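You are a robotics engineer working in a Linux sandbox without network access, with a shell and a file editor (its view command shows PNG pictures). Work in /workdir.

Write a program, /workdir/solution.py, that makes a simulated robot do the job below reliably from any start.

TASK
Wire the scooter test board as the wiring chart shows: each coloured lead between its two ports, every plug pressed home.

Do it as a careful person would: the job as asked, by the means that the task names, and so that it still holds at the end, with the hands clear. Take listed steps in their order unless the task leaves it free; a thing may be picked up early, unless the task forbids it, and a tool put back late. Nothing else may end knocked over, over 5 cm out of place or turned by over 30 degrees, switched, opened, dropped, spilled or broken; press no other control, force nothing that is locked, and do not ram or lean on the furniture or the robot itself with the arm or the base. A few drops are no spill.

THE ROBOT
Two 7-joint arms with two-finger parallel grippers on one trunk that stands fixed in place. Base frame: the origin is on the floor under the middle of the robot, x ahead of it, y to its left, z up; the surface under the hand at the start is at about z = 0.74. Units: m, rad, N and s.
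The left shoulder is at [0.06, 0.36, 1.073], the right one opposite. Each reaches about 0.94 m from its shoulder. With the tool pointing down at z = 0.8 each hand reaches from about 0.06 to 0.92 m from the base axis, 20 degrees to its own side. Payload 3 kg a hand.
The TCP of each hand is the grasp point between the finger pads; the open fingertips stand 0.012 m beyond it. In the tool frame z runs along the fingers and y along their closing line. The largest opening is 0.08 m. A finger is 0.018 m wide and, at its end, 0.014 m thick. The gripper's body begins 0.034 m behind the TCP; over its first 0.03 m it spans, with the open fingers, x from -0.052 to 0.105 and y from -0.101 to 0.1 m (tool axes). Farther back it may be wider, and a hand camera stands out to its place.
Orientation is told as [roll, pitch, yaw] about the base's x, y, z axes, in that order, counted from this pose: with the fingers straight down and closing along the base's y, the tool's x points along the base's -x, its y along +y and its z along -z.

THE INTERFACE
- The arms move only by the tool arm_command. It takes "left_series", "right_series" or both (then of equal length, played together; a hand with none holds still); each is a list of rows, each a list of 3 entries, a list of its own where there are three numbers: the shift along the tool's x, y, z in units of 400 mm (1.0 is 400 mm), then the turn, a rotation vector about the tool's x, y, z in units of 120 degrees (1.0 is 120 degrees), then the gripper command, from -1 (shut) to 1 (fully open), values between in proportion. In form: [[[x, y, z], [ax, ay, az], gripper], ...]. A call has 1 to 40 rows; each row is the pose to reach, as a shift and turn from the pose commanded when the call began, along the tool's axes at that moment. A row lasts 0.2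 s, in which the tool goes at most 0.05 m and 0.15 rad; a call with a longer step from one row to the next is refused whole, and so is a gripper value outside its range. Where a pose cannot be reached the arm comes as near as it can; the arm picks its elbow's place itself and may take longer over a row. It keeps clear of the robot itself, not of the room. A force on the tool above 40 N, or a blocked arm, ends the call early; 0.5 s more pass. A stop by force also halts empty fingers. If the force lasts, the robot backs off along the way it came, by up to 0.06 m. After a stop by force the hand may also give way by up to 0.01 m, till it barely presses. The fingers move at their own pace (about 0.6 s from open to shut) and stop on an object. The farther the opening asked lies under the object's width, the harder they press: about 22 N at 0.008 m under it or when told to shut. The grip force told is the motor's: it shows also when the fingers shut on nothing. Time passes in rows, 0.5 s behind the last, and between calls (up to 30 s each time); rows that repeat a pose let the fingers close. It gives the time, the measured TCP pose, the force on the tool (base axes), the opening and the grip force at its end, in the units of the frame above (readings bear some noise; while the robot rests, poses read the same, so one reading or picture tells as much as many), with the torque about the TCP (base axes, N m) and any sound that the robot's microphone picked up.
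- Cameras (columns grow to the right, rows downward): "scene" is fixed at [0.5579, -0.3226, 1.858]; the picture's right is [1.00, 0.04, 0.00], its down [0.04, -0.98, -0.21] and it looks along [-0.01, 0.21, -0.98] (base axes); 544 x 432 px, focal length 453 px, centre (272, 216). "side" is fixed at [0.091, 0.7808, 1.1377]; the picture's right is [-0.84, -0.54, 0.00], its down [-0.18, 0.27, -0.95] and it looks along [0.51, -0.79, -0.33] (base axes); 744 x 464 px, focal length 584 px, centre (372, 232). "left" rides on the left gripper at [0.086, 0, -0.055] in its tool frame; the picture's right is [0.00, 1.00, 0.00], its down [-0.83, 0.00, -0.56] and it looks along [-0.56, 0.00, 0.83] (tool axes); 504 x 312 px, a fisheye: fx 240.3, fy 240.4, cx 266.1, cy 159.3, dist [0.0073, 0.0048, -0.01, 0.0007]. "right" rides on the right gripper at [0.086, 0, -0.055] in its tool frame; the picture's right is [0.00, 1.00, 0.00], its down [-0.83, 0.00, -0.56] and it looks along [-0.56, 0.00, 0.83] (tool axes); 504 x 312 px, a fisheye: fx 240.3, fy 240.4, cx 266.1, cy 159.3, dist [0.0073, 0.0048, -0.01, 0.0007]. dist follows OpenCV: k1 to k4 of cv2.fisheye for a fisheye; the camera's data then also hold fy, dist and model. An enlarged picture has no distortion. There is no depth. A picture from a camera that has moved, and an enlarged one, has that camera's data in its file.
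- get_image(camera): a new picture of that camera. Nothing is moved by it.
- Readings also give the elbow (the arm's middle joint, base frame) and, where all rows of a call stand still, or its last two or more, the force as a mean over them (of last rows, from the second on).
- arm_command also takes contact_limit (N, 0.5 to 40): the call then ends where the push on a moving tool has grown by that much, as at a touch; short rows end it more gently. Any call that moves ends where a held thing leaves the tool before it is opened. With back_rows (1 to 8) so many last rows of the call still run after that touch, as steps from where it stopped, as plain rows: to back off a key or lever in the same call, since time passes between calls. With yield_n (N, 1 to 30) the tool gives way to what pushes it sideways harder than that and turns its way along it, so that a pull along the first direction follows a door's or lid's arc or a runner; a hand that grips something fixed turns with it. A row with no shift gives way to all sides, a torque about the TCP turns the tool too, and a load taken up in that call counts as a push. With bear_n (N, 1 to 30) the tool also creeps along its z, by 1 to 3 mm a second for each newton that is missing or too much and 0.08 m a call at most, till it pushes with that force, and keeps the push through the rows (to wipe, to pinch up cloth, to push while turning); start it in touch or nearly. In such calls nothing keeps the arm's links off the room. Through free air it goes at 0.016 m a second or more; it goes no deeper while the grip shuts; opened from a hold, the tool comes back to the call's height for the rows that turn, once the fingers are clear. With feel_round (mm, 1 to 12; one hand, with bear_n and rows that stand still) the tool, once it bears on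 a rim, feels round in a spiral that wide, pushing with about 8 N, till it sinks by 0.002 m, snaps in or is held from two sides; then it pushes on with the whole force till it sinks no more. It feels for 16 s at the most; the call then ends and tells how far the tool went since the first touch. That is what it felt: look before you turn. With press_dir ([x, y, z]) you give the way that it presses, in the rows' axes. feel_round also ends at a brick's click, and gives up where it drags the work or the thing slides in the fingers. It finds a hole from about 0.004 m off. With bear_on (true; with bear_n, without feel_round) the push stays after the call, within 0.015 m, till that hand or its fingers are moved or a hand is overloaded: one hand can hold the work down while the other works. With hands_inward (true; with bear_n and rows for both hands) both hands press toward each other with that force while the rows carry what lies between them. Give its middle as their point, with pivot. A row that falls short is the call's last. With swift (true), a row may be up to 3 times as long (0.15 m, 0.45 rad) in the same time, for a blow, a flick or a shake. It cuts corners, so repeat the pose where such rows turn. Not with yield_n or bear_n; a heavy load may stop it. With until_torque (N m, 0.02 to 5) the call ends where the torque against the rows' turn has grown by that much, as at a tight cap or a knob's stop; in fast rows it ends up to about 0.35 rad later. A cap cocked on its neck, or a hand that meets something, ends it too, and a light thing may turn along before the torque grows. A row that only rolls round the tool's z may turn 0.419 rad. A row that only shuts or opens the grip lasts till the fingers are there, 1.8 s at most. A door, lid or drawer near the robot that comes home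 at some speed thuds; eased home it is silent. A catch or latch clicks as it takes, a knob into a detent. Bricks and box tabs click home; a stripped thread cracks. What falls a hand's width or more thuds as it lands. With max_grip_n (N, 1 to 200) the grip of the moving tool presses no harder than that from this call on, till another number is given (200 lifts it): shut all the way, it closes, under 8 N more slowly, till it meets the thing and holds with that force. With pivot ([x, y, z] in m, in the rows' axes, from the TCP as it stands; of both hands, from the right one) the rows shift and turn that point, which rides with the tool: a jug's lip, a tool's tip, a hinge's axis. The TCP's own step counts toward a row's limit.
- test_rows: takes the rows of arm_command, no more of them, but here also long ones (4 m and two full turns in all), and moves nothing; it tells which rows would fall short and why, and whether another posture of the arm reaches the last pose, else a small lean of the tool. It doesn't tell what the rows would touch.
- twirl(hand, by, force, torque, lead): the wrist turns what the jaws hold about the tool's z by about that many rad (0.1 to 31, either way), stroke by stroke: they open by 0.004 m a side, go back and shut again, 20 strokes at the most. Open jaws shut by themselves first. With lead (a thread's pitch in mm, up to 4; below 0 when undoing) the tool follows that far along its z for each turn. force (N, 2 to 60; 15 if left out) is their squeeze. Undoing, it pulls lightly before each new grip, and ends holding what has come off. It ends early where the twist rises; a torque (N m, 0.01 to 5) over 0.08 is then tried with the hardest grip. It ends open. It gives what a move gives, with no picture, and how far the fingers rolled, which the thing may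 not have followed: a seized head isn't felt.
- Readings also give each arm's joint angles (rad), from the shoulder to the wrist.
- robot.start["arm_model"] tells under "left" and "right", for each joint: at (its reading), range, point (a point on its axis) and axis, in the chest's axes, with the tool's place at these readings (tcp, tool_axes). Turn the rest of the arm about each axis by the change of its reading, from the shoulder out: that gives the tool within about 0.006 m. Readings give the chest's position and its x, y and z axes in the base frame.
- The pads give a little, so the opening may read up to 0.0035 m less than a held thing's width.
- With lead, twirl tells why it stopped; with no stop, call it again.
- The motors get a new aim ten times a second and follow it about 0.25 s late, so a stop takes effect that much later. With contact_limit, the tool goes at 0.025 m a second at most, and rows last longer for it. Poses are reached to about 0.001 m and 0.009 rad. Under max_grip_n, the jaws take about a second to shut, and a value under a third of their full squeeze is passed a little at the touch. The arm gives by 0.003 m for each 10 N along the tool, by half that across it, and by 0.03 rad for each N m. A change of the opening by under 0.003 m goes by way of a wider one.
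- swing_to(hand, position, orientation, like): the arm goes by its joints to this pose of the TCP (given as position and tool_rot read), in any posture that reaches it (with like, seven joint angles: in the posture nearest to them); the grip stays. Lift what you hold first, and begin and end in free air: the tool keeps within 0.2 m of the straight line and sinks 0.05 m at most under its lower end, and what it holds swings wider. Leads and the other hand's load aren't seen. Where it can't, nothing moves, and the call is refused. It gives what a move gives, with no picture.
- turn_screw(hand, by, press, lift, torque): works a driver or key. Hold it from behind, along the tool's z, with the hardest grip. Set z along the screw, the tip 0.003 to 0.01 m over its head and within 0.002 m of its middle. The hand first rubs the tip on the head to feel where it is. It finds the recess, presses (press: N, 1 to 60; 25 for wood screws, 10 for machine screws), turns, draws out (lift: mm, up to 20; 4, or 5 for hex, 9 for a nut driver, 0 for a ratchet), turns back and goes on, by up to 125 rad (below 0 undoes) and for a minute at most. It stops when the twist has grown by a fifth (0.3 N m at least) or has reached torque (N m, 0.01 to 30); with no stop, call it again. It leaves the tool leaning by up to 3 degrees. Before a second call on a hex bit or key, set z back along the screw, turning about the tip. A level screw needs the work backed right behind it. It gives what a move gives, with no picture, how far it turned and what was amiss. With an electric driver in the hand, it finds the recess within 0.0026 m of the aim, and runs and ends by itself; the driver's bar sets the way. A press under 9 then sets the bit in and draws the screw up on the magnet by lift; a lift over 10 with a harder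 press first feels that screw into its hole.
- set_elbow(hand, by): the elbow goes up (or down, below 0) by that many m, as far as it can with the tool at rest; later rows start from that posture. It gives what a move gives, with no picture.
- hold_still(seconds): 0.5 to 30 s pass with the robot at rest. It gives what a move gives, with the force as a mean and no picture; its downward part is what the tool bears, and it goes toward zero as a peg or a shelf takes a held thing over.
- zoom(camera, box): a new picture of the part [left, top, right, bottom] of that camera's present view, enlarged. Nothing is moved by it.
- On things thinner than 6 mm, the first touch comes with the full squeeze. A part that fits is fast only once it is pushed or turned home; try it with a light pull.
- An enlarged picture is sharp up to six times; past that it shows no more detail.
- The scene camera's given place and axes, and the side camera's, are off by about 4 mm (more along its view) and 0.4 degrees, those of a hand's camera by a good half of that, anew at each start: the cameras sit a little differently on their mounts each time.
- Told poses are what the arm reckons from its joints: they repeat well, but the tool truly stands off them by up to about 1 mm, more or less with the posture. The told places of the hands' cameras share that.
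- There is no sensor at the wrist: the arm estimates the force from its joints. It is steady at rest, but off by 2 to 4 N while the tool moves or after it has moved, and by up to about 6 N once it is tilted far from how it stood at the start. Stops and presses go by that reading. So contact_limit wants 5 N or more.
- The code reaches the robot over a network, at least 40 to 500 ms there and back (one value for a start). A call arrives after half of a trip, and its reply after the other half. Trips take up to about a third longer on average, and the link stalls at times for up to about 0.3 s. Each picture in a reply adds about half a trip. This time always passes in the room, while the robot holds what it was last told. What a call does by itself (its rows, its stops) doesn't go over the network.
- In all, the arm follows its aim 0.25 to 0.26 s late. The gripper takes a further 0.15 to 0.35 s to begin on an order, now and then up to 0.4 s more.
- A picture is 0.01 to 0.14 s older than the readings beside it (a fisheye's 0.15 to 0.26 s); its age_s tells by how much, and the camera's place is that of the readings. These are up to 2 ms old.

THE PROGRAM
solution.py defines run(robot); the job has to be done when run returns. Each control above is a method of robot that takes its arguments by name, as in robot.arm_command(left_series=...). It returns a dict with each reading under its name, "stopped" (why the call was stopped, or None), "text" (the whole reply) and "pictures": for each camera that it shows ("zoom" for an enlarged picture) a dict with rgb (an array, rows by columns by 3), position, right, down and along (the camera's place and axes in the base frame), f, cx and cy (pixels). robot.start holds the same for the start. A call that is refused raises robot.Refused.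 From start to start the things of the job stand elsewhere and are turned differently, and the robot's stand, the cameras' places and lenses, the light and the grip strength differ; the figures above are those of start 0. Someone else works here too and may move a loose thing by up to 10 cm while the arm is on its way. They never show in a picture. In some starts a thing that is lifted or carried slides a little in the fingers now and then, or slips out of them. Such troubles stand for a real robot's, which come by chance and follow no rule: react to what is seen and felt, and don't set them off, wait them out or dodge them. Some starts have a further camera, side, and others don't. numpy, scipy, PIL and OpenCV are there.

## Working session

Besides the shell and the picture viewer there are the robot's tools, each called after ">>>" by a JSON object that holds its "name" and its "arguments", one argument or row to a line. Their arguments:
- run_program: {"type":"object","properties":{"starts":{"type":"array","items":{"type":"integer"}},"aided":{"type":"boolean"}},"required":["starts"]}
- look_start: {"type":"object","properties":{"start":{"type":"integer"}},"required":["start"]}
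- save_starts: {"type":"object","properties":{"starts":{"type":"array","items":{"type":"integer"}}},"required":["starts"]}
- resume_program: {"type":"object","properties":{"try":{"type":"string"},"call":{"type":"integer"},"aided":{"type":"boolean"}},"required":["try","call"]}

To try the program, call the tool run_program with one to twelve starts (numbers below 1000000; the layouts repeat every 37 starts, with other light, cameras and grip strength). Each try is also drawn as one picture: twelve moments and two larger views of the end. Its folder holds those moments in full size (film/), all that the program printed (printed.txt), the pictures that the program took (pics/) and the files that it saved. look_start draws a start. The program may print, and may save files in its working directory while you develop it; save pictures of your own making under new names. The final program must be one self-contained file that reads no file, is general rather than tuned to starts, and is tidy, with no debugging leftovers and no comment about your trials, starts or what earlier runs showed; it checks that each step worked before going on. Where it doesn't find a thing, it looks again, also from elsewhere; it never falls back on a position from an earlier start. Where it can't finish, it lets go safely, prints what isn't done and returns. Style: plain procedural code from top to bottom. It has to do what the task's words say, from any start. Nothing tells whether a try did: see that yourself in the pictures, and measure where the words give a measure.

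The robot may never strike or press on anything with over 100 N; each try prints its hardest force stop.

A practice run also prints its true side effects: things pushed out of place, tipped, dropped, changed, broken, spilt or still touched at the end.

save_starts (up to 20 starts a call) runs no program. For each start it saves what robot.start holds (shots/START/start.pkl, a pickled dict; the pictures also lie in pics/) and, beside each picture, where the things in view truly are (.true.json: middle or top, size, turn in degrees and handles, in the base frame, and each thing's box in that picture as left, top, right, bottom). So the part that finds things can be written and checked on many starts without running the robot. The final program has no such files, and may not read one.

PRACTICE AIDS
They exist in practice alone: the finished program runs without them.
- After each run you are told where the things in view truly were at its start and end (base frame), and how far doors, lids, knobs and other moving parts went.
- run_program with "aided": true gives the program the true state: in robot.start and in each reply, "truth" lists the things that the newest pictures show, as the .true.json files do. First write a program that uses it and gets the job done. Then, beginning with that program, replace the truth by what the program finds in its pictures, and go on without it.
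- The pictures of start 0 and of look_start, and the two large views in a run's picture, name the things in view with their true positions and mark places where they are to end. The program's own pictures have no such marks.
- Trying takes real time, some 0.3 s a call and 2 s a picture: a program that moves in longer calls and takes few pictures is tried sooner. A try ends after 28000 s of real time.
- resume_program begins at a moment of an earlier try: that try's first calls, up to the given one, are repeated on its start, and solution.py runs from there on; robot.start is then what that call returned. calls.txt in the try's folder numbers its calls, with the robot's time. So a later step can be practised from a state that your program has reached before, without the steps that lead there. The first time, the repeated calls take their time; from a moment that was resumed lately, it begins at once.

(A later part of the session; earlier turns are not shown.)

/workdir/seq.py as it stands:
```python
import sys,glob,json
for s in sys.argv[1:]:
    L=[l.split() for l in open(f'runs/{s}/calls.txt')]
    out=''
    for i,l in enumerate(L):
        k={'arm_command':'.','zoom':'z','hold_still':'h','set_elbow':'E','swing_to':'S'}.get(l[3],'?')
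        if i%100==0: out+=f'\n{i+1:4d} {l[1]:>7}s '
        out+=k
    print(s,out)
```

```bash
cd /workdir && cat src/b_board.py src/c_plug.py
```

```text
# ---------------------------------------------------------------- the board and its chart

def search_board(picture):
    """Match the pattern of dark sockets in a picture: score (1 at best), middle and yaw."""
    step, corner = 0.002, np.array([0.3, -0.5, 0.74 + BOARD_HEIGHT])
    view = sample_at(picture['rgb'], project(picture, grid(corner, X * step, Y * step, 300, 500)))
    grey = cv2.GaussianBlur(np.log(view.mean(2, dtype=np.float32) + 8), (0, 0), 1.5)
    ring = [np.roll(grey, (round(6.5 * np.sin(a)), round(6.5 * np.cos(a))), (0, 1)) for a in np.arange(8) * np.pi / 4]
    dark = np.clip(2 * (np.min(ring, 0) - grey), 0, 1)
    best = (0, corner, 0)
    for yaw in np.arange(-20, 20, 0.5):
        offsets = np.round(PORTS @ turn(Z, yaw).T / step).astype(int)
        score = sum(np.roll(dark, (-x, -y), (0, 1)) for x, y, _ in offsets) / len(PORTS)
        if score.max() > best[0]:
            row, column = np.unravel_index(score.argmax(), score.shape)
            best = (score.max(), corner + step * np.array([row, column, 0]), yaw)
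    return best


def find_board():
    """Find the board roughly, in the first pictures or else from further places."""
    pictures = [remount(p, np.zeros(7)) for p in state['robot'].start['pictures'].values()]
    for hand, y in (('left', 0.1), ('right', -0.1), ('left', 0.3), ('right', -0.3), (None, 0)):
        score, middle, yaw = max((search_board(p) for p in pictures), key=lambda found: found[0])
        if score > 0.7:
            state['board'], state['board_axes'] = middle, turn(Z, yaw)
            return
        if hand:
            move({h: [(np.array([0.4, y if h == hand else SIDE[h] * 0.33, 1.1]), TOOL_DOWN)] for h in HANDS})
            pictures = [remount(state['robot'].get_image(camera=hand)['pictures'][hand], np.zeros(7))]
    raise RuntimeError('the board is not to be seen')


def find_sockets(picture):
    """Pixels of the middles of the empty sockets in a picture, by port."""
    step, found = 0.0004, {}
    corner = on_board([-0.06, -0.21, 0])
    along, across = state['board_axes'].T[:2] * step
    grey = sample_at(picture['rgb'], project(picture, grid(corner, along, across, 300, 1050))).mean(2, dtype=np.float32)
    dark = grey < 0.62 * cv2.morphologyEx(grey, cv2.MORPH_CLOSE, np.ones((61, 61)))
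    for outline in cv2.findContours(dark.astype(np.uint8), cv2.RETR_LIST, cv2.CHAIN_APPROX_NONE)[0]:
        if len(outline) < 60:
            continue
        (column, row), (a, b), _ = cv2.fitEllipse(outline)
        if not 0.013 < a * step <= b * step < 0.019 or len(outline) > 3.1 * b:
            continue
        middle = corner + row * along + column * across
        misses = np.linalg.norm(on_board(PORTS) - middle, axis=1)
        if abs(cv2.contourArea(outline) / (np.pi * a * b / 4) - 1) < 0.03 and misses.min() < 0.016:
            found[int(misses.argmin())] = project(picture, middle)
    return found


def feel_board(hand):
    """The board's height, by a touch of the shut fingers between the rows of ports."""
    spot = on_board([0, SIDE[hand] * 0.05, FINGERTIP])
    state['opening'][hand] = 0.004
    go(hand, spot + Z * 0.012, TOOL_DOWN, 0.7)
    reply = push(hand, spot - Z * 0.012, 6, 0.006)
    if not reply['stopped']:
        raise RuntimeError('the board is not felt where it was seen')
    height = pose(hand)[0][2] - FINGERTIP
    log('felt', hand, height, reply[hand + '_force'])  #D
    go(hand, spot + Z * 0.06)
    state['opening'][hand] = 0.08
    return height


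def calibrate():
    """Fit the board's pose and the mounting of both hand cameras to views of the sockets."""
    views, heights = [], []
    rest(*HANDS)
    for hand in HANDS:
        for twist, pitch, distance, y in ((0, 22, 0.28, 0.03), (-70, 5, 0.24, 0.03), (0, 5, 0.16, 0.08),
                                          (65, 17, 0.24, 0.03), (0, 0, 0.125, 0.02)):
            aim = on_board([0, SIDE[hand] * y, 0])
            go(hand, *viewpoint(hand, aim, tool(hand, 0, twist) @ turn(Y, pitch), distance))
            picture = look_at(hand, aim, 1.25 * distance)
            if not views:
                score, middle, yaw = search_board(picture)
                if score > 0.7:
                    state['board'], state['board_axes'] = middle, turn(Z, yaw)
            views.append((picture, find_sockets(picture)))
        bare = on_board(grid(np.array([-0.01, -0.05, 0]), X / 500, Y / 500, 10, 50))
        gains = BOARD_TINT / np.median(sample_at(picture['rgb'], project(picture, bare)), (0, 1))
        state['balance'][hand] = gains / gains[1]
        heights.append(feel_board(hand))
        rest(hand)
    if any(sum(len(found) >= 4 for p, found in views if p['hand'] == hand) < 3 for hand in HANDS):
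        raise RuntimeError('too few sockets are to be seen')

    def misfit(v):
        """The sockets of one view share the arm's error, so their common miss counts only once."""
        ports = v[:3] + PORTS @ turn(Z, v[3]).T
        parts = [v[4:] / 0.003, (v[2] - np.array(heights)) / 0.00005]
        for picture, found in views:
            if found:
                camera = remount(picture, v[4 + 7 * HANDS.index(picture['hand']):])
                misses = (on_level(camera, list(found.values()), v[2]) - ports[list(found)])[:, :2]
                parts += [misses.mean(0) / 0.0007, (misses - misses.mean(0)).ravel() / 0.0004]
        return np.concatenate(parts)

    DATA['cal'] = ([(p['index'], f) for p, f in views], heights)  #D
    yaw = np.degrees(Rotation.from_matrix(state['board_axes']).as_rotvec()[2])
    fit = least_squares(misfit, np.r_[state['board'], yaw, np.zeros(14)], x_scale='jac', loss='soft_l1', f_scale=2).x
    state['board'], state['board_axes'] = fit[:3], turn(Z, fit[3])
    state['mount'] = {'left': fit[4:11], 'right': fit[11:]}
    log('calibrated', fit[:4], fit[4:11], fit[11:], [len(f) for _, f in views], np.abs(misfit(fit)[16:]).mean() * 0.4)  #D


def chart_colours(picture):
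    """The colours of the dots on the chart, which are laid out like the ports, and how well that pattern fits."""
    step, slope = 0.001, state['board_axes'] @ unit(np.array([0.084, 0, 0.295]))
    corner = on_board([0.138, 0.26, -BOARD_HEIGHT]) + slope * 0.24
    sheet = grid(corner, -slope * step, -state['board_axes'][:, 1] * step, 210, 440)
    view = sample_at(picture['rgb'], project(picture, sheet))
    view = view.astype(np.float32) / cv2.medianBlur(cv2.dilate(view, np.ones((9, 9))), 51).clip(1)
    ink = np.minimum(cv2.distanceTransform((view.min(2) < 0.6).astype(np.uint8), cv2.DIST_L2, 5), 6) / 6
    best = (-1, None)
    for scale, angle in itertools.product(np.arange(0.9, 1.11, 0.015), np.arange(-3, 3.1, 0.75)):
        dots = np.round((PORTS * [-0.93, -0.74, 0] * scale / step) @ turn(Z, angle).T)[:, :2].astype(int)
        dots -= dots.min(0)
        rows, columns = ink.shape - dots.max(0)
        score = sum(ink[r:r + rows, c:c + columns] for r, c in dots) / len(dots)
        if score.max() > best[0]:
            best = (score.max(), dots + np.unravel_index(score.argmax(), score.shape))
    return cv2.blur(view, (5, 5))[tuple(best[1].T)] * 200, best[0]


def read_chart():
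    """The two ports of each colour."""
    names = np.repeat(list(COLOURS), 2)
    for hand, x, y in (('right', 0.03, 0), ('left', 0.02, 0.03), ('right', 0, -0.03), ('left', -0.02, 0.05)):
        go(hand, on_board([x, y, 0.235]), state['board_axes'] @ turn(Y, -31) @ TOOL_DOWN)
        state['tag'] = 'chart'  #D
        dots, score = chart_colours(look_at(hand, on_board([0.18, 0.03, 0.1]), 0.45))
        rest(hand)
        misfit = np.column_stack([unlikeness(dots, name) for name in names])
        ports, picks = linear_sum_assignment(misfit)
        log('chart', score, misfit[ports, picks].max(), (names[misfit.argmin(1)] == names[picks]).sum())  #D
        if score > 0.6 and (names[misfit.argmin(1)] == names[picks]).sum() >= len(PORTS) - 2:
            return {colour: ports[names[picks] == colour].tolist() for colour in COLOURS}
    raise RuntimeError('the chart cannot be read')


# ---------------------------------------------------------------- seeing a plug

def tint(rgb):
    """Red over green, green over blue and brightness, as logarithms."""
    logs = np.log(np.asarray(rgb, np.float32) + 4)
    return np.stack([logs[..., 0] - logs[..., 1], logs[..., 1] - logs[..., 2], logs.max(-1)], -1)


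def unlikeness(rgb, colour):
    """How far colours are from a lead's, allowing for its sheen and for the exposure; under 1 is alike."""
    seen, own = tint(rgb), tint(COLOURS[colour])
    strength = np.linalg.norm(own[:2]) + 1e-3
    share = np.clip(seen[..., :2] @ own[:2] / strength ** 2, 0.6, 1.25)
    hue = np.linalg.norm(seen[..., :2] - share[..., None] * own[:2], axis=-1) / (0.07 + 0.12 * strength)
    return np.hypot(hue, (seen[..., 2] - own[2]) / 0.6)


def edges_of(rgb, sigma):
    """The blurred picture, and per pixel three numbers for how strong its edges are in each direction."""
    image = cv2.GaussianBlur(np.sqrt(rgb.astype(np.float32)), (0, 0), sigma)
    across, down = (cv2.Sobel(image, -1, *order, scale=sigma / 8) for order in ((1, 0), (0, 1)))
    edges = np.dstack([cv2.transform(a * b, np.ones((1, 3)))
                       for a, b in ((across, across), (across, down), (down, down))])
    nearby = cv2.blur(edges[..., 0] + edges[..., 2], (int(7 * sigma) | 1,) * 2)
    return image ** 2, edges / (nearby[..., None] + EDGE_FLOOR ** 2)


def likeness(rgb, colour):
    return np.exp(-0.5 * unlikeness(rgb, colour) ** 2).astype(np.float32)


def without_fingers(picture, hand):
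    """The picture with the part blanked that the hand's fingers and palm cover."""
    position, axes = pose(hand)
    inner = width(hand) / 2 - 0.001
    clear = np.ones(picture['rgb'].shape[:2], np.float32)
    for sides, end in (((inner, inner + 0.02), 0.0135), ((-inner, -inner - 0.02), 0.0135), ((inner, 0.1), -0.008),
                       ((-inner, -0.1), -0.008), ((-0.1, 0.1), -0.026)):
        corners = np.array(list(itertools.product((-0.0105, 0.0105), sides, (-0.05, end))))
        cv2.fillConvexPoly(clear, cv2.convexHull(project(picture, position + corners @ axes.T).astype(np.int32)), 0)
    return dict(picture, weight=clear)


def evidence(picture, colour, point, blur):
    sigma = max(1.0, blur * picture['f'] / np.linalg.norm(point - picture['position']))
    image, edges = edges_of(picture['rgb'], sigma)
    return (np.dstack([edges, likeness(image, colour)]) * np.atleast_3d(picture.get('weight', 1))).astype(np.float32)


def match(picture, maps, shoulders, directions):
    """How well a plug in each of these poses agrees with the picture."""
    s = ((shoulders - picture['position']) @ picture['axes']).astype(np.float32)[:, None]
    d = (directions @ picture['axes']).astype(np.float32)[:, None]
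    ahead = -(s * d).sum(-1, keepdims=True)
    far = np.linalg.norm(s + ahead * d, axis=-1, keepdims=True) + 1e-6
    toward = -(s + ahead * d) / far
    aside = np.cross(d, toward)

    def column(values):
        return np.asarray(values, np.float32).reshape(1, -1, 1)

    def unhidden(t, radius):
        beyond = np.maximum(t, -BODY - t)
        behind = np.where(t > 0, -ahead, ahead + BODY)
        rim = np.sqrt(BODY_RADIUS ** 2 - radius ** 2 + 1e-9)
        return (beyond <= 0) | (behind < 0) | (beyond * far > (beyond + behind) * rim)

    def read(points):
        pixels = points[..., :2] / np.maximum(points[..., 2:], 0.01) * picture['f'] + [picture['cx'], picture['cy']]
        pixels = pixels.astype(np.float32)
        return cv2.remap(maps, pixels, None, cv2.INTER_LINEAR)

    t, radius, length = (column(np.repeat(c, 2)) for c in PROFILE.T)
    sign = column([1, -1] * len(PROFILE))
    cosine = np.minimum(radius / far, 1)
    parts = [(s + t * d + radius * (cosine * toward + sign * np.sqrt(1 - cosine ** 2) * aside),
              d * length * unhidden(t, radius))]
    angle = column(np.arange(14) * np.pi / 7)
    spoke = np.cos(angle) * toward + np.sin(angle) * aside
    step = np.cross(d, spoke) * (BODY_RADIUS * np.pi / 7)
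    facing = np.cos(angle) * far > BODY_RADIUS
    parts.append((s + BODY_RADIUS * spoke, step * (facing | (ahead > 0))))
    parts.append((s - BODY * d + (BODY_RADIUS - 0.0003) * spoke, step * (facing | (ahead < -BODY))))
    angle = column([-0.9, 0, 0.9])
    onward = unit(np.cross(s, aside))
    onward *= np.sign((onward * d).sum(-1, keepdims=True))
    parts.append((s + (PIN - PIN_RADIUS) * d + PIN_RADIUS * (np.cos(angle) * onward + np.sin(angle) * aside),
                  (np.cos(angle) * aside - np.sin(angle) * onward) * 0.003 * unhidden(np.float32(PIN), 0)))

    def crossing(points, steps):
        """The strength of the edges that run along and across the steps, and the steps' length in the picture."""
        u, v = np.moveaxis(steps[..., :2] - points[..., :2] / points[..., 2:] * steps[..., 2:], -1, 0)
        xx, xy, yy, _ = np.moveaxis(read(points), -1, 0)
        return (np.sqrt(np.maximum(v * v * xx - 2 * u * v * xy + u * u * yy, 0)).sum(1),
                np.sqrt(np.maximum(u * u * xx + 2 * u * v * xy + v * v * yy, 0)).sum(1), np.hypot(u, v).sum(1) + 1e-9)

    along, across, length = crossing(*(np.concatenate(p, 1) for p in zip(*parts)))
    angle = column([-0.6, 0, 0.6] * 7)
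    skin = (s + column(np.repeat(np.linspace(-0.003, -0.022, 7), 3)) * d
            + BODY_RADIUS * (np.cos(angle) * toward + np.sin(angle) * aside))
    _, blemish, skin_length = crossing(skin, np.broadcast_to(d, skin.shape))
    t, offset, weight = (column(c) for c in COLOUR_SPOTS.T)
    tinted = (read(s + t * d + offset * aside)[..., 3:] * weight).sum((1, 2))
    return (along - 0.6 * across) / length - SMOOTH_WEIGHT * blemish / skin_length + COLOUR_WEIGHT * tinted


def fit_plug(colour, pictures, guess, aside, shifts, turns, depth=0.0):
    """The pose near the guess that agrees best with the pictures, and its score.

    The guess may be off by the shifts (along the plug, aside and across), by the turns (toward aside
    and across) and by the depth (along the first picture's line of sight).
    """
    shoulder, direction = guess
    middle = shoulder - direction * BODY / 2
    ways = np.vstack([frame(direction, aside).T[[2, 0, 1]], unit(middle - pictures[0]['position'])])
    spread = np.r_[shifts, depth + 1e-6, np.radians(turns)]
    random = np.random.default_rng(0)

    def poses(errors):
        directions = unit(direction + errors[:, 4:] @ ways[1:3])
        return middle + errors[:, :4] @ ways + directions * BODY / 2, directions

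    def scatter(*shape):
        return random.normal(size=shape + (6,)) * random.uniform(0.2, 1.4, shape + (1,))

    errors = scatter(6000, 1) * spread
    for blur, keep, count in ((0.0009, 50, 60), (0.0006, 20, 80), (0.0004, 8, 120),
                              (0.0003, 3, 200), (0.00025, 1, 200)):
        maps = [evidence(p, colour, middle, blur) for p in pictures]
        for _ in range(2):
            flat = errors.reshape(-1, 6)
            scores = np.mean([match(p, m, *poses(flat)) for p, m in zip(pictures, maps)], 0)
            scores -= PRIOR * np.log1p(((2 * flat / spread) ** 2).sum(1))
            leaders = scores.reshape(errors.shape[:2]).argmax(1) + np.arange(len(errors)) * errors.shape[1]
            leaders = leaders[np.argsort(-scores[leaders])[:keep]]
            jumps = scatter(len(leaders), count) * np.minimum(spread, np.array([1.5, 1.5, 1.5, 3, 90, 90]) * blur)
            jumps[:, 0] = 0
            errors = flat[leaders, None] + jumps
    shoulders, directions = poses(flat[leaders])
    log_fit(colour, pictures, guess, (aside, shifts, turns, depth), (shoulders[0], directions[0]), scores[leaders[0]], maps)  #D
    return (shoulders[0], directions[0]), scores[leaders[0]]


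def has_colour(picture, colour, middle):
    """Whether a plug's body about this middle has that colour rather than another lead's."""
    patch = grid(middle - (picture['axes'][:, 0] + picture['axes'][:, 1]) * 0.004, *picture['axes'].T[:2] * 0.001, 9, 9)
    rgb = np.median(sample_at(picture['rgb'], project(picture, patch)), (0, 1))
    return unlikeness(rgb, colour) < min(3, min(unlikeness(rgb, name) for name in COLOURS) + 0.5)


def standing_out(picture, colour):
    """Per pixel, how it departs from its surroundings toward the colour: how clearly, how truly and how fully."""
    image = cv2.GaussianBlur(picture['rgb'].astype(np.float32), (0, 0), 0.9)
    around = tint(cv2.medianBlur(picture['rgb'], 61))
    seen, wanted = ((tint(c) - around) / [0.025, 0.05, 0.2] for c in (image, COLOURS[colour]))
    size = np.linalg.norm(wanted, axis=2) + 0.5
    share = (seen * wanted).sum(2) / size ** 2
    miss = np.linalg.norm(seen - share.clip(0, 1.3)[..., None] * wanted, axis=2) / (1.5 + 0.2 * size * share.clip(0, 1))
    truly = np.exp(-0.5 * miss ** 2) * picture.get('weight', 1)
    clearly = share * size / np.maximum(2.5, 0.17 * size)
    return np.dstack([clearly, truly, truly * (share / 0.8).clip(0, 1)]).astype(np.float32)


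def spot_plugs(picture, colour, coloured, middle, axes, size, angles):
    """Shapes of a plug's body in a plane, helped by a map of the colour: score, middle and axis, the best first."""
    step, count, found = BODY / 24, int(size / BODY * 24), []
    layers = np.dstack([picture['rgb'], coloured]).astype(np.float32)
    for angle in angles:
        along, across = (axes @ turn(Z, angle)).T[:2] * step
        points = grid(middle - (along + across) * count / 2, along, across, count, count)
        view = cv2.remap(layers, project(picture, points).astype(np.float32), None, cv2.INTER_LINEAR)
        edges = np.sqrt(edges_of(view[..., :3], 1.1)[1].clip(0))
        side = cv2.blur(edges[..., 0] - 0.6 * edges[..., 2], (1, 23))
        end = cv2.blur(edges[..., 2] - 0.6 * edges[..., 0], (11, 1))
        body, strip = cv2.blur(view[..., 3], (11, 23)), cv2.blur(view[..., 3], (3, 23))
        around = np.roll(strip, 10, 1) + np.roll(strip, -10, 1) + np.roll(body, 25, 0) + np.roll(body, -25, 0)
        score = np.minimum(np.roll(side, 6, 1), np.roll(side, -6, 1))
        score += 0.25 * (np.roll(end, 12, 0) + np.roll(end, -12, 0))
        score += body - 0.25 * around
        score -= 0.5 * cv2.blur(edges[..., 2], (7, 17))
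        peaks = (score > 0.4) & (body > 0.15) & (score == cv2.dilate(score, np.ones((15, 15))))
        found += [(value, point, along / step) for value, point in zip(score[peaks], points[peaks])]
    found = sorted(found, key=lambda spot: -spot[0])[:100]
    return [a for i, a in enumerate(found)
            if all(np.linalg.norm(a[1] - b[1]) > 0.015 for b in found[:i]) and has_colour(picture, colour, a[1])]


def cable_score(picture, standing, points, headings):
    """How much the picture looks like a cable lying at the points with these headings, from 0 to 1."""
    aside = np.stack([-np.sin(headings), np.cos(headings), 0 * headings], -1)[:, None]
    offsets = np.array([-0.0045, -0.0008, 0.0008, 0.0045])[:, None]
    seen = sample_at(standing, project(picture, points[:, None] + aside * offsets))
    core = seen[:, 1:3].mean(1)
    return np.clip(core[:, 0] - seen[:, ::3, 0].max(1).clip(0), 0, 1) * core[:, 1]


def trace_cable(picture, standing, plug):
    """Points, a short step apart, of the cable that leaves this plug, as far as it can be followed."""
    turns = np.radians(np.arange(-24, 25, 6))
    paths = (plug[0] - plug[1] * (BODY + 0.009) - Z * 0.004)[None, None]
    headings, totals, best = np.arctan2(-plug[1][1:2], -plug[1][:1]), np.zeros(1), (0, paths[0])
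    for _ in range(int(CABLE / CABLE_STEP)):
        headings = (headings[:, None] + turns).ravel()
        paths = np.repeat(paths, len(turns), 0)
        steps = CABLE_STEP * np.c_[np.cos(headings), np.sin(headings), 0 * headings]
        gains = sum(cable_score(picture, standing, paths[:, -1] + steps * share, headings) for share in (0.5, 1)) / 2
        totals = (totals[:, None] - 1.5 * turns ** 2).ravel() + gains - 0.25
        paths = np.concatenate([paths, (paths[:, -1] + steps)[:, None]], 1)
        order = np.argsort(-totals)
        cells = np.round(np.c_[paths[order, -1, :2] / 0.0007, headings[order] / 0.1])
        order = order[np.sort(np.unique(cells, axis=0, return_index=True)[1])[:250]]
        paths, headings, totals = paths[order], headings[order], totals[order]
        if totals[0] > best[0]:
            best = (totals[0], paths[0])
    return best[1], best[0]
```

```bash
cd /workdir && cat src/d_pick.py; cat final.sh build.sh; cat insp.py; cat fin.py; cat rp2.py
```

```text
# ---------------------------------------------------------------- taking a lead off the table

# Where to look for a lead: the hand, the place in the board's frame and the hand's pitch.
AREAS = [('left', (0.02, 0.35, -BOARD_HEIGHT), 15), ('right', (0.02, -0.35, -BOARD_HEIGHT), 15),
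         ('left', (0.09, 0.38, -BOARD_HEIGHT), 5), ('right', (0.09, -0.34, -BOARD_HEIGHT), 5)]


def survey(area):
    """Take a picture of an area from above."""
    hand, place, pitch = area
    state['opening'][hand] = 0.08
    move({hand: [viewpoint(hand, on_board(place), turn(Y, pitch) @ TOOL_DOWN, 0.32)],
          OTHER[hand]: [rest_pose(OTHER[hand])]})
    state['tag'] = 'survey'  #D
    picture = state['surveys'][area] = without_fingers(look_at(hand, on_board(place), 0.42), hand)
    return picture


def spot_lying(area, colour, standing):
    """Likely plugs of this colour in the latest picture of an area, leaving out those off the table."""
    picture, middle = state['surveys'][area], on_board(area[1]) + Z * BODY_RADIUS
    spots = spot_plugs(picture, colour, standing[..., 2], middle, np.eye(3), 0.48, range(0, 180, 10))
    return [spot for spot in spots if np.all(np.abs(from_board(spot[1])[:2] - [0.045, 0.03]) < [0.225, 0.525])]


def onto_ground(picture, points, height):
    """Points moved along their lines of sight to that height over the board or, beside it, over the table."""
    pixels = project(picture, points)
    high, low = (on_level(picture, pixels, state['board'][2] - drop + height) for drop in (0, BOARD_HEIGHT))
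    return np.where(over_board(high)[..., None], high, low)


def find_lead(colour):
    """Area after area in which the lead shows: the hand, its picture and map, and the plugs with their cables."""
    def promise(area):
        if area not in state['surveys']:
            return 0
        spots = spot_lying(area, colour, standing_out(state['surveys'][area], colour))
        return spots[0][0] if spots else 0

    first = max(AREAS[:2], key=promise)
    for area in [first] + [a for a in AREAS if a != first]:
        hand, picture, ends = area[0], survey(area), []
        standing = standing_out(picture, colour)
        for _, point, axis in spot_lying(area, colour, standing)[:4]:
            point = onto_ground(picture, point, BODY_RADIUS)
            close = look_at(hand, point, 0.09)
            state['fit'] = 'spot'  #D
            fits = [fit_plug(colour, [close], (point + way * BODY / 2, way), np.cross(Z, way),
                             (0.003, 0.0015, 0.0002), (6, 4)) for way in (axis, -axis)]
            plug, score = max(fits, key=lambda fit: fit[1])
            cable, length = trace_cable(picture, standing, plug)
            log('spot', colour, '%.2f %.1f' % (score, length), len(cable), from_board(plug[0]))  #D
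            likely = score + min(length, 12) / 40 > LYING_SCORE and length > 2
            if likely and has_colour(close, colour, plug[0] - plug[1] * BODY / 2):
                ends.append((plug, close, onto_ground(picture, cable, 0.002)))
            if len(ends) == 2:
                break
        if ends:
            yield hand, picture, standing, ends


def cross_grasp(plug, approach, depth, angle):
    """The pose that holds a plug's front end across the fingers, its pin toward the camera."""
    shoulder, direction = plug
    axes = frame(approach - direction * (approach @ direction), direction) @ turn(Y, -angle)
    return shoulder - axes[:, 2] * depth, axes


def finger_points(opening):
    outline = ((0, FINGERTIP), (0.0145, FINGERTIP), (0.016, -0.005), (0.023, -0.014), (0.036, -0.03))
    return np.array([(x, side * (opening / 2 + y), z) for x in (-0.009, 0.009) for side in (-1, 1) for y, z in outline])


def lying_grasp(plug, angle):
    """A cross grasp from above, with the fingertips just clear of what the plug lies on."""
    position, axes = cross_grasp(plug, -Z, 0.008, angle)
    lowest = (position + finger_points(0) @ axes.T)[:, 2].min()
    return position + Z * max(0, min(ground(plug[0]), state['board'][2]) + 0.0015 - lowest), axes


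def clutter_map(picture, ends):
    """Where leads other than the one with these ends lie in the picture."""
    grey = cv2.GaussianBlur(np.log(picture['rgb'].mean(2, dtype=np.float32) + 4), (0, 0), 0.9)
    coloured = np.max([standing_out(picture, colour)[..., 2] for colour in COLOURS], 0) > 0.55
    smooth = np.sqrt(cv2.blur(picture['rgb'], (3, 3)).astype(np.float32))
    outlined = cv2.morphologyEx(smooth, cv2.MORPH_GRADIENT, np.ones((9, 9)))
    dark = cv2.morphologyEx(grey, cv2.MORPH_BLACKHAT, np.ones((9, 9))) > 0.4
    clutter = ((coloured & (outlined.max(2) > 1.2)) | dark).astype(np.uint8)
    for (shoulder, direction), _, cable in ends:
        for points, radius in ((cable, 0.004), (shoulder + np.linspace(0.005, -0.03, 7)[:, None] * direction, 0.009)):
            pixels = project(picture, points).round().astype(int)
            sizes = 2 * radius * picture['f'] / ((points - picture['position']) @ picture['axes'][:, 2])
            for start, end, size in zip(pixels.tolist(), pixels[1:].tolist(), sizes):
                cv2.line(clutter, start, end, 0, max(1, round(size)))
    return dict(picture, clutter=cv2.GaussianBlur(clutter.astype(np.float32), (0, 0), 1))


def cluttered(picture, points):
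    return sample_at(picture['clutter'], project(picture, points)[None]).mean()


def pose_cost(hand, position, axes, opening):
    """How bad a pose for a grasp is: endless where the hand would hit something, high where it failed before."""
    points = position + np.vstack([HAND_POINTS, finger_points(opening)]) @ axes.T
    reach = np.linalg.norm((position - SHOULDER[hand])[:2])
    if np.any(points[:, 2] < ground(points)) or not 0.26 < reach < 0.78:
        return np.inf
    tries = sum(np.linalg.norm(position - tried) < 0.02 for tried in state['tried'])
    return 0.2 * abs(to_numbers(hand, position, axes)[5]) + 2 * tries + 20 * max(0, reach - 0.72)


def grasp_cost(picture, position, axes, opening):
    """The cost of the pose, and more where the fingers would meet other leads."""
    swept = grid(position + axes @ [-0.011, -opening / 2 - 0.014, 0.009],
                 axes[:, 0] * 0.002, axes[:, 1] * (opening + 0.028) / 29, 12, 30)
    return pose_cost(picture['hand'], position, axes, opening) + 40 * cluttered(picture, swept.reshape(-1, 3))


def plug_grasps(picture, plug):
    """Ways to take a lying plug across the fingers, with their costs."""
    for angle in (10, 3):
        position, axes = lying_grasp(plug, angle)
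        yield (grasp_cost(picture, position, axes, PLUG_OPENING) + 0.04 * (10 - angle),
               dict(position=position, axes=axes, opening=PLUG_OPENING, plug=plug, angle=angle))


def cable_grasps(picture, standing, plug, cable):
    """Ways to pinch the cable that leaves this plug, with their costs; where another runs along it, both might come."""
    for i in range(3, len(cable) - 3):
        onward = unit((cable[i + 2] - cable[i - 2]) * [1, 1, 0])
        behind, heading = (i + 1) * CABLE_STEP, np.arctan2(onward[1], onward[0])
        clearly = cable_score(picture, standing, cable[i - 2:i + 3], np.full(5, heading)).mean()
        can_drag = behind < 0.1 and plug[1][0] < -0.5 and cable[:i + 3, 2].max() < state['board'][2]
        beside = cable[max(0, i - 8):i + 9, None] + np.linspace(-0.009, 0.009, 13)[:, None] * np.cross(Z, onward)
        cost = (20 * max(0, min(behind, CABLE - behind) - 0.04) + 2 * (1 - clearly) + (0 if can_drag else 2.5)
                + 2 * (np.ptp(cable[max(0, i - 12):i + 12, 2]) > 0.01) + 60 * cluttered(picture, beside.reshape(-1, 3)))
        for way, skew in itertools.product((1, -1), (0, -20, 20, -40, 40)):
            position, axes = cable[i] + Z * (FINGERTIP - 0.0015), frame(-Z, turn(Z, skew) @ onward * way)
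            opening = 0.013 + 0.0005 * abs(skew)
            yield (cost + (skew / 35) ** 2 + grasp_cost(picture, position, axes, opening),
                   dict(position=position, axes=axes, opening=opening, point=cable[i], onward=onward,
                        end=plug if can_drag else None, square=frame(-Z, onward * way),
                        hang=(max(behind, CABLE - behind) + 0.03, -90 * way * np.sign(CABLE / 2 - behind))))


def in_all(views, name, points):
    """The least that a map of any of the views shows at the points."""
    rows = points.reshape(-1, points.shape[-2], 3)
    return np.min([sample_at(view[name], project(view, rows)) for view in views], 0).reshape(points.shape[:-1])


def board_views(colour, hand):
    """This hand's half of the board from four sides, with maps of the thin things of this colour."""
    aim, views = on_board([0, SIDE[hand] * 0.1, 0.02]), []
    state['opening'][hand] = 0.08
    rest(*HANDS)
    for lean, pitch in ((20, -8), (-15, -8), (-15, 20), (20, 20)):
        go(hand, *viewpoint(hand, aim, tool(hand, lean) @ turn(Y, pitch), 0.29))
        state['tag'] = 'board'  #D
        views.append(thin_things(without_fingers(look_at(hand, aim, 0.34), hand), colour))
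    rest(hand)
    return views


def thin_things(picture, colour):
    disc = cv2.getStructuringElement(cv2.MORPH_ELLIPSE, (11, 11))
    thin = cv2.morphologyEx(standing_out(picture, colour)[..., 2], cv2.MORPH_TOPHAT, disc)
    return dict(clutter_map(picture, []), thin=cv2.GaussianBlur(thin, (0, 0), 1))


def raised_grasps(views):
    """Ways to pinch a cable that lies over the plugs on the board, at the height where all views agree on it."""
    hand, opening = views[0]['hand'], 0.014
    level = grid(np.array([-0.12, SIDE[hand] * 0.1 - 0.15, 0]), X * 0.0015, Y * 0.0015, 160, 200)
    space = on_board(level + np.arange(0.002, 0.1, 0.002)[:, None, None, None] * Z)
    scores = in_all(views, 'thin', space)
    ways = np.array([turn(Z, heading) @ turn(Y, slope) @ X
                     for heading in range(0, 180, 10) for slope in range(-45, 46, 15)])
    fingers = np.array([(x, side * y, z) for side in (1, -1) for x in (-0.008, 0, 0.008)
                        for y in np.arange(0.006, 0.023, 0.002) for z in np.arange(-0.02, 0.013, 0.004)])
    for point in space[(scores > 0.3) & (scores == maximum_filter(scores, (11, 5, 5)))][:300]:
        along = in_all(views, 'thin', point + ways[:, None] * np.linspace(-0.009, 0.009, 9)[:, None]).mean(1)
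        way = ways[along.argmax()]
        position = np.r_[point[:2], max(point[2] + 0.001, min(ground(point), state['board'][2]) + FINGERTIP + 0.0005)]
        for sign in (1, -1):
            axes = frame(-Z, way * sign)
            clutter = in_all(views, 'clutter', position + fingers @ axes.T).mean()
            cost = (pose_cost(hand, position, axes, opening) + 30 * clutter
                    + 6 * (1 - along.max()) + 3 * way[2] ** 2 + 60 * max(0, state['board'][2] + 0.05 - point[2]))
            if along.max() > 0.37:
                yield cost, dict(position=position, axes=axes, opening=opening, point=point, onward=way,
                                 hang=(0.22, 90), hand=hand)


def cheapest(options):
    return min(options, key=lambda option: option[0], default=(np.inf, None))


def drag_targets(picture, pinch):
    """Poses in which the pinching hand could leave the plug pointing at the robot, with their costs."""
    shoulder, direction = pinch['end']
    heading = -state['board_axes'][:, 0]
    rotation = frame(Z, heading) @ frame(Z, direction).T
    _, y, z = from_board(shoulder)
    for ahead, aside in itertools.product(np.arange(-0.162, -0.07, 0.015), np.arange(-0.12, 0.121, 0.008)):
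        target = on_board([ahead, y + aside, z])
        position, axes = target + rotation @ (pinch['position'] - shoulder), rotation @ pinch['square']
        shift = position - pinch['position']
        twist = to_numbers(picture['hand'], position, axes)[5] - to_numbers(picture['hand'], position, pinch['axes'])[5]
        pointless = np.linalg.norm(target - shoulder) < 0.02
        if pointless or not 0.22 < abs(y + aside) < 0.47 or shift[0] > 0.005 or abs(twist) > 2:
            continue
        room = grid(target + heading * 0.02 - Y * 0.04, -heading * 0.003, Y * 0.002, 20, 41).reshape(-1, 3)
        cost = max(cheapest(plug_grasps(picture, (target + Y * miss, heading)))[0] for miss in (-0.012, 0.012))
        cost += 20 * cluttered(picture, room) + grasp_cost(picture, position, axes, 0.012) + 8 * np.linalg.norm(shift)
        yield cost, (position, axes)


def come_near(hand, grasp):
    """Bring the open fingers over the grasp, and take a picture of it."""
    position, axes = grasp['position'], grasp['axes']
    state['opening'][hand] = grasp['opening']
    x, y, z = from_board(position)
    move({hand: [(on_board([min(x, 0.1), np.clip(y, -0.35, 0.4), z + 0.16]), axes),
                 (position + Z * (0.1 if z > 0 else 0.06), axes)]})
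    return look_at(hand, position - Z * 0.008, 0.1)


def come_down(hand, position, axes, beyond):
    """Lower the fingers to the grasp, feeling for the table or anything in the way."""
    go(hand, position + Z * 0.03, axes, 0.6)
    go(hand, position + Z * 0.016, axes, 0.4)
    reply = push(hand, position - Z * beyond, 7, 0.008)
    log('down', '%.4f' % (pose(hand)[0][2] - position[2]), reply[hand + '_force'])  #D
    if pose(hand)[0][2] > position[2] + 0.0025:
        raise RuntimeError('the fingers met something on the way down')
    if reply['stopped']:
        go(hand, pose(hand)[0] + Z * 0.0005, axes)


def take_plug(colour, hand, grasp, earlier):
    """Look at the lying plug again from close by, and take it across the fingers."""
    close, raised = come_near(hand, grasp), grasp['position'][2] > state['board'][2]
    state['fit'] = 'table'  #D
    plug, score = fit_plug(colour, [earlier, close], grasp['plug'], np.cross(Z, grasp['plug'][1]),
                           (0.0015, 0.0015, 0.001), (3, 15 if raised else 6), 0.025 if raised else 0.006)
    if score < LYING_SCORE - 0.25 or not has_colour(close, colour, plug[0] - plug[1] * BODY / 2):
        raise RuntimeError('the plug is no longer where it was seen')
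    come_down(hand, *lying_grasp(plug, grasp['angle']), 0)
    close_on(hand, 'cross', plug)


def take_cable(colour, hand, grasp):
    """Look at the cable again from close by, and pinch it."""
    close = shrunk(come_near(hand, grasp), 0.35)
    onward = grasp['onward']
    shifts = np.arange(-0.012, 0.0121, 0.0005)[:, None] * unit(np.cross(Z, onward))
    points = (grasp['point'] + shifts[:, None] + np.linspace(-0.006, 0.006, 7)[:, None] * onward).reshape(-1, 3)
    headings = np.full(len(points), np.arctan2(onward[1], onward[0]))
    scores = cable_score(close, standing_out(close, colour), points, headings)
    scores = np.convolve(scores.reshape(-1, 7).mean(1), np.ones(5) / 5, 'same') - 12 * np.linalg.norm(shifts, axis=1)
    log('cable', colour, '%.2f' % scores.max(), shifts[scores.argmax()])  #D
    if scores.max() < 0.2:
        raise RuntimeError('the cable is no longer where it was seen')
    come_down(hand, grasp['position'] + shifts[scores.argmax()], grasp['axes'], 0.0005 * (1 + state['mishaps']))
    close_on(hand, 'cable')
    state['hang'][hand] = grasp['hang']


def drag(hand, position, axes):
    """Carry the pinched end of a lead low over the table, and leave it there."""
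    start, start_axes = pose(hand)
    move({hand: [(start + Z * 0.045, start_axes), (position + Z * 0.045 - X * 0.015, axes),
                 (position + Z * 0.002, axes)]}, 0.35)
    let_go(hand, 0.016)
    go(hand, position + Z * 0.08, axes, 0.6)


def lift(hand):
    """Raise the lead until it hangs free; where there is room the hand tips, so that a pinched cable gets no kink."""
    position, axes = pose(hand)
    x, y, _ = from_board(position)
    y = np.clip(y, -0.35, 0.4)
    trails_to_robot = axes[0, 0] * state['hang'][hand][1] > 45
    tipped = turn(Y, -50) @ axes if state['hold'][hand] == 'cable' and trails_to_robot else axes
    move({hand: [(position + Z * 0.06, axes), (on_board([np.clip(x, -0.06, 0.08), y, 0.17]), tipped),
                 (on_board([0.01, y, 0.35]), tipped)]}, 0.7)


def lay_down(hand):
    """Lay the lead that hangs from this hand on a free strip of the table."""
    picture = clutter_map(state['surveys'][AREAS[HANDS.index(hand)]], [])
    strip = grid(np.array([-0.15, -0.03, -BOARD_HEIGHT]), X * 0.004, Y * 0.002, 60, 31).reshape(-1, 3)
    y = min(SIDE[hand] * np.arange(0.29, 0.385, 0.01), key=lambda y: cluttered(picture, on_board(strip + Y * y)))
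    move({hand: [(on_board([0.02, y, 0.38]), TOOL_DOWN)], OTHER[hand]: [rest_pose(OTHER[hand])]}, 0.7)
    move({hand: [(on_board([x, y, z]), TOOL_DOWN) for x, z in ((0.13, 0.29), (0.02, 0.12), (-0.11, 0.012))]}, 0.5)
    let_go(hand, 0.04)
    go(hand, on_board([-0.14, y, 0.2]), TOOL_DOWN, 0.7)


def pick_off_board(colour):
    """Lift a lead that has come to lie on the board by its cable."""
    cost, grasp = cheapest(option for hand in HANDS for option in raised_grasps(board_views(colour, hand)))
    if cost > 12:
        state['mishaps'] += 2
        raise RuntimeError('the lead is not to be seen where it can be taken')
    log('grasp raised', colour, grasp['hand'], '%.2f' % cost, from_board(grasp['point']), grasp['onward'])  #D
    state['tried'].append(grasp['position'])
    take_cable(colour, grasp['hand'], grasp)
    lift(grasp['hand'])


def pick_up(colour, may_wait):
    """Lift the lead by a plug, or make room for that first. False if it had better wait for its neighbours to go."""
    for hand, picture, standing, ends in find_lead(colour):
        picture = clutter_map(picture, ends)
        cost, grasp = cheapest(option for plug, _, _ in ends for option in plug_grasps(picture, plug))
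        log('plug cost', '%.2f' % cost)  #D
        if cost > EASY_GRASP:
            on_top = any(over_board(cable).any() for _, _, cable in ends)
            if on_top and state['mishaps'] % 2:
                return pick_off_board(colour)
            pinch_cost, pinch = cheapest(option for plug, _, cable in ends
                                         for option in cable_grasps(picture, standing, plug, cable))
            log('pinch cost', '%.2f' % pinch_cost)  #D
            if may_wait and pinch_cost > EASY_GRASP and not (state['mishaps'] and on_top):
                return False
            if pinch_cost + EASY_GRASP < cost:
                cost, grasp = pinch_cost, pinch
        if cost < np.inf and (cost < EASY_GRASP or not over_board(grasp['position'])):
            break
    else:
        return pick_off_board(colour)
    log('grasp', colour, hand, '%.2f' % cost, from_board(grasp['position']), grasp.get('angle'), grasp.get('hang'), grasp['opening'])  #D
    cost, target = cheapest(drag_targets(picture, grasp) if grasp.get('end') and state['drags'] < 3 else [])
    state['tried'].append(grasp['position'])
    if 'plug' in grasp:
        take_plug(colour, hand, grasp, next(close for plug, close, _ in ends if plug is grasp['plug']))
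    else:
        take_cable(colour, hand, grasp)
    if cost < np.inf:
        log('drag', '%.2f' % cost, from_board(target[0]))  #D
        state['drags'] += 1
        drag(hand, *target)
    else:
        lift(hand)
    return True
#!/bin/bash
cd /workdir; cat src/{a_base,b_board,c_plug,d_pick,e_flow}.py | grep -v '#D$' > final.py
python3 - <<'P'
import ast,re,builtins,dis,types
s=open('final.py').read(); t=ast.parse(s)
import final
defs=[n.name for n in t.body if isinstance(n,ast.FunctionDef)]
cons=[x.id for n in t.body if isinstance(n,ast.Assign) for g in n.targets for x in ast.walk(g) if isinstance(x,ast.Name)]
imps=[a.asname or a.name for n in t.body if isinstance(n,(ast.Import,ast.ImportFrom)) for a in n.names]
used={x.id for x in ast.walk(t) if isinstance(x,ast.Name) and isinstance(x.ctx,ast.Load)}
print('unused',[n for n in defs+cons+imps if n not in used])
def walk(c):
    yield c
    for k in c.co_consts:
        if isinstance(k,types.CodeType): yield from walk(k)
print('undefined',{i.argval for c in walk(compile(s,'f','exec')) for i in dis.get_instructions(c) if i.opname=='LOAD_GLOBAL' and not hasattr(final,i.argval) and not hasattr(builtins,i.argval)})
for n in ast.walk(t):
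    if isinstance(n,ast.FunctionDef):
        st={x.id for x in ast.walk(n) if isinstance(x,ast.Name) and isinstance(x.ctx,ast.Store)}|{a.arg for a in n.args.args}
        ld={x.id for x in ast.walk(n) if isinstance(x,ast.Name) and isinstance(x.ctx,ast.Load)}
        if st-ld-{'_'}: print('unused local',n.name,st-ld-{'_'})
L=s.split('\n'); print(len(L),'lines; >120:',sum(len(l)>120 for l in L),'max',max(map(len,L)), 'triple blank' if '\n\n\n\n' in s else '')
print('keys',sorted(set(re.findall(r"state\['(\w+)'\]",s))))
P
#!/bin/bash
# build.sh 'ONLY=...;SNAP=1' parts...
cd /workdir; o="$1"; shift
(for p in "$@"; do cat src/$p.py; done; cat src/z_debug.py; echo "ONLY=None;SNAP=0;$o") > solution.py; python3 -c "import solution"
from rp2 import *
import sys,io,contextlib,pickle
from multiprocessing import Pool
W={'yellow':(0,10),'white':(1,11),'brown':(2,4),'blue':(3,5),'orange':(7,8),'black':(6,17),'red':(12,13),'purple':(14,16),'green':(9,15)}
C={p:c for c,ps in W.items() for p in ps}
def one(r):
    with contextlib.redirect_stdout(io.StringIO()): P,q=setup(r)
    q[:]=sorted(P)[-4:]; out={}
    for hand in S.HANDS:
        pictures=[S.look_at(hand,0,0) for _ in range(2)]
        for port in range(18):
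            if S.PORTS[port,1]*S.SIDE[hand]>0:
                plug,s=S.fit_plug(C[port],pictures,(S.on_board(S.PORTS[port]),-S.Z),S.X,(0.004,0.0005,0.0005),(1,1))
                out[port]=np.r_[(plug[0]-S.on_board(S.PORTS[port]))*1000,s]
    return r,np.array([out[p] for p in range(18)])
if __name__=='__main__':
    ds=[d.split('/')[1] for d in sorted(glob.glob('runs/02[78]_*'))]
    with Pool(2) as pool: R=dict(pool.map(one,ds))
    pickle.dump(R,open('insp.pkl','wb'))
    for r,a in R.items(): print(r[9:].rjust(4),' '.join('%4.1f'%z for z in a[:,2]),' min score %.2f'%a[:,3].min())
import sys,glob,cv2
from pm import pm
ims=[]
for d in sorted(glob.glob(f'runs/{sys.argv[1]}_*')):
    fs=sorted(glob.glob(d+'/pics/*zoom*.png'),key=lambda f:int(f.split('/')[-1].split('_')[0]))[-4:]
    for f in (fs[0],fs[2]):
        im=cv2.imread(f); cv2.putText(im,d.split('start')[1]+' '+f.split('/')[-1][:-4],(4,24),0,.8,(255,255,0),2); ims.append(im)
pm(ims,cols=6,size=300)
from rp import *
np.set_printoptions(precision=4,suppress=True,linewidth=200)
def setup(r):
    P=pics(r); q=[]
    def look_at(hand,point,size):
        k=q.pop(0); p=load(P[k],S.state['balance'][hand],S.state['mount'][hand]); p['hand']=hand; p['k']=k; return p
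    S.look_at=look_at
    S.go=S.move=S.rest=lambda *a,**k:None
    S.feel_board=lambda h:0.7643
    S.without_fingers=lambda p,h:dict(p,weight=np.ones(p['rgb'].shape[:2],np.float32))
    S.viewpoint=lambda h,p,a,d:(p,a)
    S.state.update(seated={},surveys={},tried=[],mishaps=0,drags=0,opening={},mount={h:np.zeros(7) for h in S.HANDS},balance={h:np.ones(3) for h in S.HANDS})
    ks=sorted(P); sc,mid,yaw=S.search_board(load(P[ks[0]])); S.state.update(board=mid,board_axes=S.turn(S.Z,yaw))
    q+=ks[:10]; S.calibrate(); print(S.state['board'],S.state['mount'],S.state['balance'])
    return P,q
if __name__=='__main__':
    P,q=setup('028_start3727')
    f0=S.fit_plug
    def fp(colour,pictures,guess,*a):
        plug,s=f0(colour,pictures,guess,*a); mid=plug[0]-plug[1]*0.013
        each=[float(S.match(p,S.evidence(p,colour,mid,0.00025),plug[0][None],plug[1][None])[0]) for p in pictures]
        print('  fit',[p['k'] for p in pictures],'%.2f'%s,np.round(each,2),plug[0],plug[1],'moved',(plug[0]-guess[0])*1000,S.has_colour(pictures[-1],colour,mid)); return plug,s
    S.fit_plug=fp
    for ks in ((371,372,373,375),(398,399,400,402),(412,413,414,416),(439,440,441,443)):
        q[:]=ks; S.state['surveys']={}
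        hand,picture,standing,ends=next(S.find_lead('black'))
        plug,close,cable=min(ends,key=lambda e:e[0][0][0])
        c=S.look_at('left',0,0)
        fp('black',[close,c],plug,np.cross(S.Z,plug[1]),(0.0015,0.0015,0.001),(3,6),0.006)
```

```bash
cd /workdir && cat src/y_press.py; cat src/z_debug.py; python3 seq.py 028_start221 | cut -c1-2500 | head -30; sed -n '285,330p' runs/028_start221/calls.txt | cut -c1-220
```

```text
def run(robot):
    state.update(robot=robot, reply=robot.start, seated={}, opening={'left': 0, 'right': 0.05}, hold={'left': 'along', 'right': None})
    hand = 'left'; p = pose(hand)[0]
    if p[2] > 1.2:
        def show(t): r = state['reply']; print(t, '%.1f' % r['time'], r['right_position'], r['right_joint angles'], r['right_elbow'], r['stopped'], [l for l in r['text'].split('\n') if not l.startswith(('left', 'right', 'time', 'chest', 'truth'))])
        show('start')
        state['reply'] = robot.set_elbow(hand='right', by=0.15); show('elbow')
        try:
            state['reply'] = robot.set_elbow(hand='right', by=0.15); show('elbow')
        except robot.Refused as e: print('refused', e)
        plug = np.array([0.5098, 0.1158, 1.0442]), unit(np.array([-0.036, -0.0868, -0.9956]))
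        position, axes = cross_grasp(plug, Y, 0.004, 14)
        go('right', position - axes[:, 2] * 0.07, axes); show('pre')
        go('right', position - axes[:, 2] * 0.02, axes); show('at')
        return
    home = np.array([0.7059, 0.1613, 0.7903]) if p[0] > 0.65 else np.array([0.6021, 0.0495, 0.7890])
    def show(t, r): print(t, '%.1f' % r['time'], ((pose(hand)[0] - home) * 1000).round(1), r['left_force'], r.get('heard'), r['stopped'], [l for l in r['text'].split('\n') if not l.startswith(('left', 'right', 'time', 'chest', 'truth'))])
    position, axes = pose(hand)
    rows = [[[0, 0, 0], [0, 0, 0], -1]] * 8
    show('feel', command(left_series=rows, bear_n=26, feel_round=4))
    show('bear', command(left_series=rows, bear_n=24))
    let_go(hand, 0.022); show('open', state['reply'])
    go(hand, home + Z * 0.07, axes); show('up', state['reply'])
    robot.zoom(camera='left', box=[206, 80, 326, 200])


import pickle, time
np.set_printoptions(precision=4, suppress=True, linewidth=220)
DATA = dict(pics=[], fits=[], calls=[])
T0 = time.time()
class _L:
    def write(s, t): open('log.txt', 'a').write(t)
    def flush(s): pass
LOG = _L()
def log(*a):
    print('[%d %.0fs %.0fr]' % (len(DATA['calls']) + len(DATA['pics']) + state.get('snaps', 0), state['reply']['time'], time.time() - T0), *a, file=LOG, flush=True)
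def log_call(arguments, r):
    DATA['calls'].append({k: v for k, v in r.items() if k not in ('pictures', 'arm_model', 'truth')})
    extra = [l for l in r['text'].split('\n') if l.strip() and not l.startswith(('left_', 'right_', 'time', 'chest', 'truth', 'left joints', 'right joints', 'stopped', 'heard: snap')) and 'stops so far' not in l]
    if extra or r['stopped']:
        log('   ', str(r['stopped'])[:110], [e[:300] for e in extra], *[(h, r[h + '_position'], r[h + '_force'], r[h + '_width'], r[h + '_joint angles']) for h in HANDS if h + '_series' in arguments])
def log_picture(p, r):
    p['truth'] = r.get('truth', []); p['index'] = len(DATA['pics'])
    DATA['pics'].append(dict({k: v for k, v in p.items() if k != 'rgb'}, jpg=cv2.imencode('.jpg', p['rgb'], [1, 97, cv2.IMWRITE_JPEG_SAMPLING_FACTOR, cv2.IMWRITE_JPEG_SAMPLING_FACTOR_444])[1], tag=state.pop('tag', None),
                             poses={h: pose(h) for h in HANDS}, widths={h: width(h) for h in HANDS}, time=state['reply']['time'], seated=dict(state['seated'])))
def snapshot():
    if SNAP:
        state['snaps'] = state.get('snaps', 0) + 1
        state['robot'].get_image(camera='side' if 'side' in state['robot'].start['pictures'] else 'scene')
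def save_data():
    DATA['state'] = {k: v for k, v in state.items() if k not in ('robot', 'reply')}
    pickle.dump(DATA, open('data.pkl', 'wb'))
    log('real time', time.time() - T0)
def log_fit(colour, pictures, guess, spread, plug, score, maps):
    tag = state.get('fit')
    if 'index' not in pictures[0] or 'nolog' in state: return
    each = [float(match(p, m, plug[0][None], plug[1][None])[0]) for p, m in zip(pictures, maps)]
    middle = plug[0] - plug[1] * 0.013
    true = [np.array(t['centre']) for p in pictures[-1:] for t in p['truth'] if t['name'] == colour + ' plug']
    true = min(true, key=lambda c: np.linalg.norm(c - middle)) if true else None
    DATA['fits'].append(dict(tag=tag, colour=colour, pics=[p['index'] for p in pictures], weights=[None if 'weight' not in p else cv2.resize(np.float32(p['weight']), (126, 126)).astype(np.float16) for p in pictures], guess=guess, spread=spread, plug=plug, score=score, each=each, true=true))
    log('fit', tag, colour, '%.2f' % score, np.round(each, 2), 'moved', np.round((plug[0] - guess[0]) * 1000, 1), '%.0f deg' % np.degrees(np.arccos(min(1, plug[1] @ guess[1]))), '' if true is None else 'err %.1f' % (1000 * np.linalg.norm(middle - true)))
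_run = run
def run(robot):
    try:
        _run(robot)
    finally:
        snapshot(); state['surveys'] = 0; save_data()
_attempt = attempt
def attempt(step, *a):
    if time.time() - T0 > CAP: raise TimeoutError('debug cap')
    return _attempt(step, *a)
CAP = 6500
028_start221 
   1     3.3s .S.z.z.z.z.z.....z.z.z.z.z.....z..z.z.zzz.z......z.zz.....zhzhz.zz.....zzz......z.zz.....zzz........
 101   191.4s zzz.z......z.zz.......zhzhz.zz.....zzz......z.zz.....zzz........SS.zzz..S.zzz.z......zhzhzhz.zz.....
 201   376.2s ...z.zz......zhzhz.zz....zzz........z.zz......zzz.......S.zzz...zzz.z......z.zz.......zhz.zz....zzz.
 301   557.2s ......zzz........z.zz.....zzz........zzz...zzzzz.z......z.zz.....zhzhz.zz.....zzz......z.zz......zzz
 401   762.2s .......SS.zzz...zzz.z......zhzhz.zz.......z.zz.....zhzhz.zz.....zzz......z.zz.....zzz.......S.zzz..S
 501   961.0s .zzz.z........zzz.z......zhzhz.zz.......z.zz.....zhzhz.zz.....zzz........z.zz.......zzz.......SS.zzz
 601  1155.2s .z......z.zz.....zhz.zz.....zzz........z.zz.....zzz........zzz.z......z.zz......zhzhz.zz......zzz...
 701  1344.0s ...z.zz.....zzz........S.z.z..z.z..............
285 532.9 s arm_command
286 535.3 s arm_command
287 535.6 s zoom
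288 537.0 s hold_still
289 537.2 s zoom
290 539.6 s arm_command
291 539.9 s zoom
292 541.2 s zoom
293 544.5 s arm_command
294 546.2 s arm_command
295 548.0 s arm_command
296 552.6 s arm_command
297 552.9 s zoom
298 553.3 s zoom
299 554.3 s zoom
300 556.2 s arm_command
301 557.2 s arm_command
302 558.2 s arm_command
303 576.2 s arm_command
304 578.5 s arm_command
305 580.4 s arm_command
306 582.0 s arm_command
307 582.3 s zoom
308 582.7 s zoom
309 584.1 s zoom
310 586.5 s arm_command
311 587.9 s arm_command
312 588.8 s arm_command
313 593.6 s arm_command
314 595.9 s arm_command
315 598.2 s arm_command
316 600.5 s arm_command
317 603.1 s arm_command
318 603.4 s zoom
319 607.3 s arm_command
320 607.6 s zoom
321 608.0 s zoom
322 611.2 s arm_command
323 613.2 s arm_command
324 614.8 s arm_command
325 616.4 s arm_command
326 621.4 s arm_command
327 621.6 s zoom
328 622.0 s zoom
329 623.1 s zoom
330 625.0 s arm_command
```

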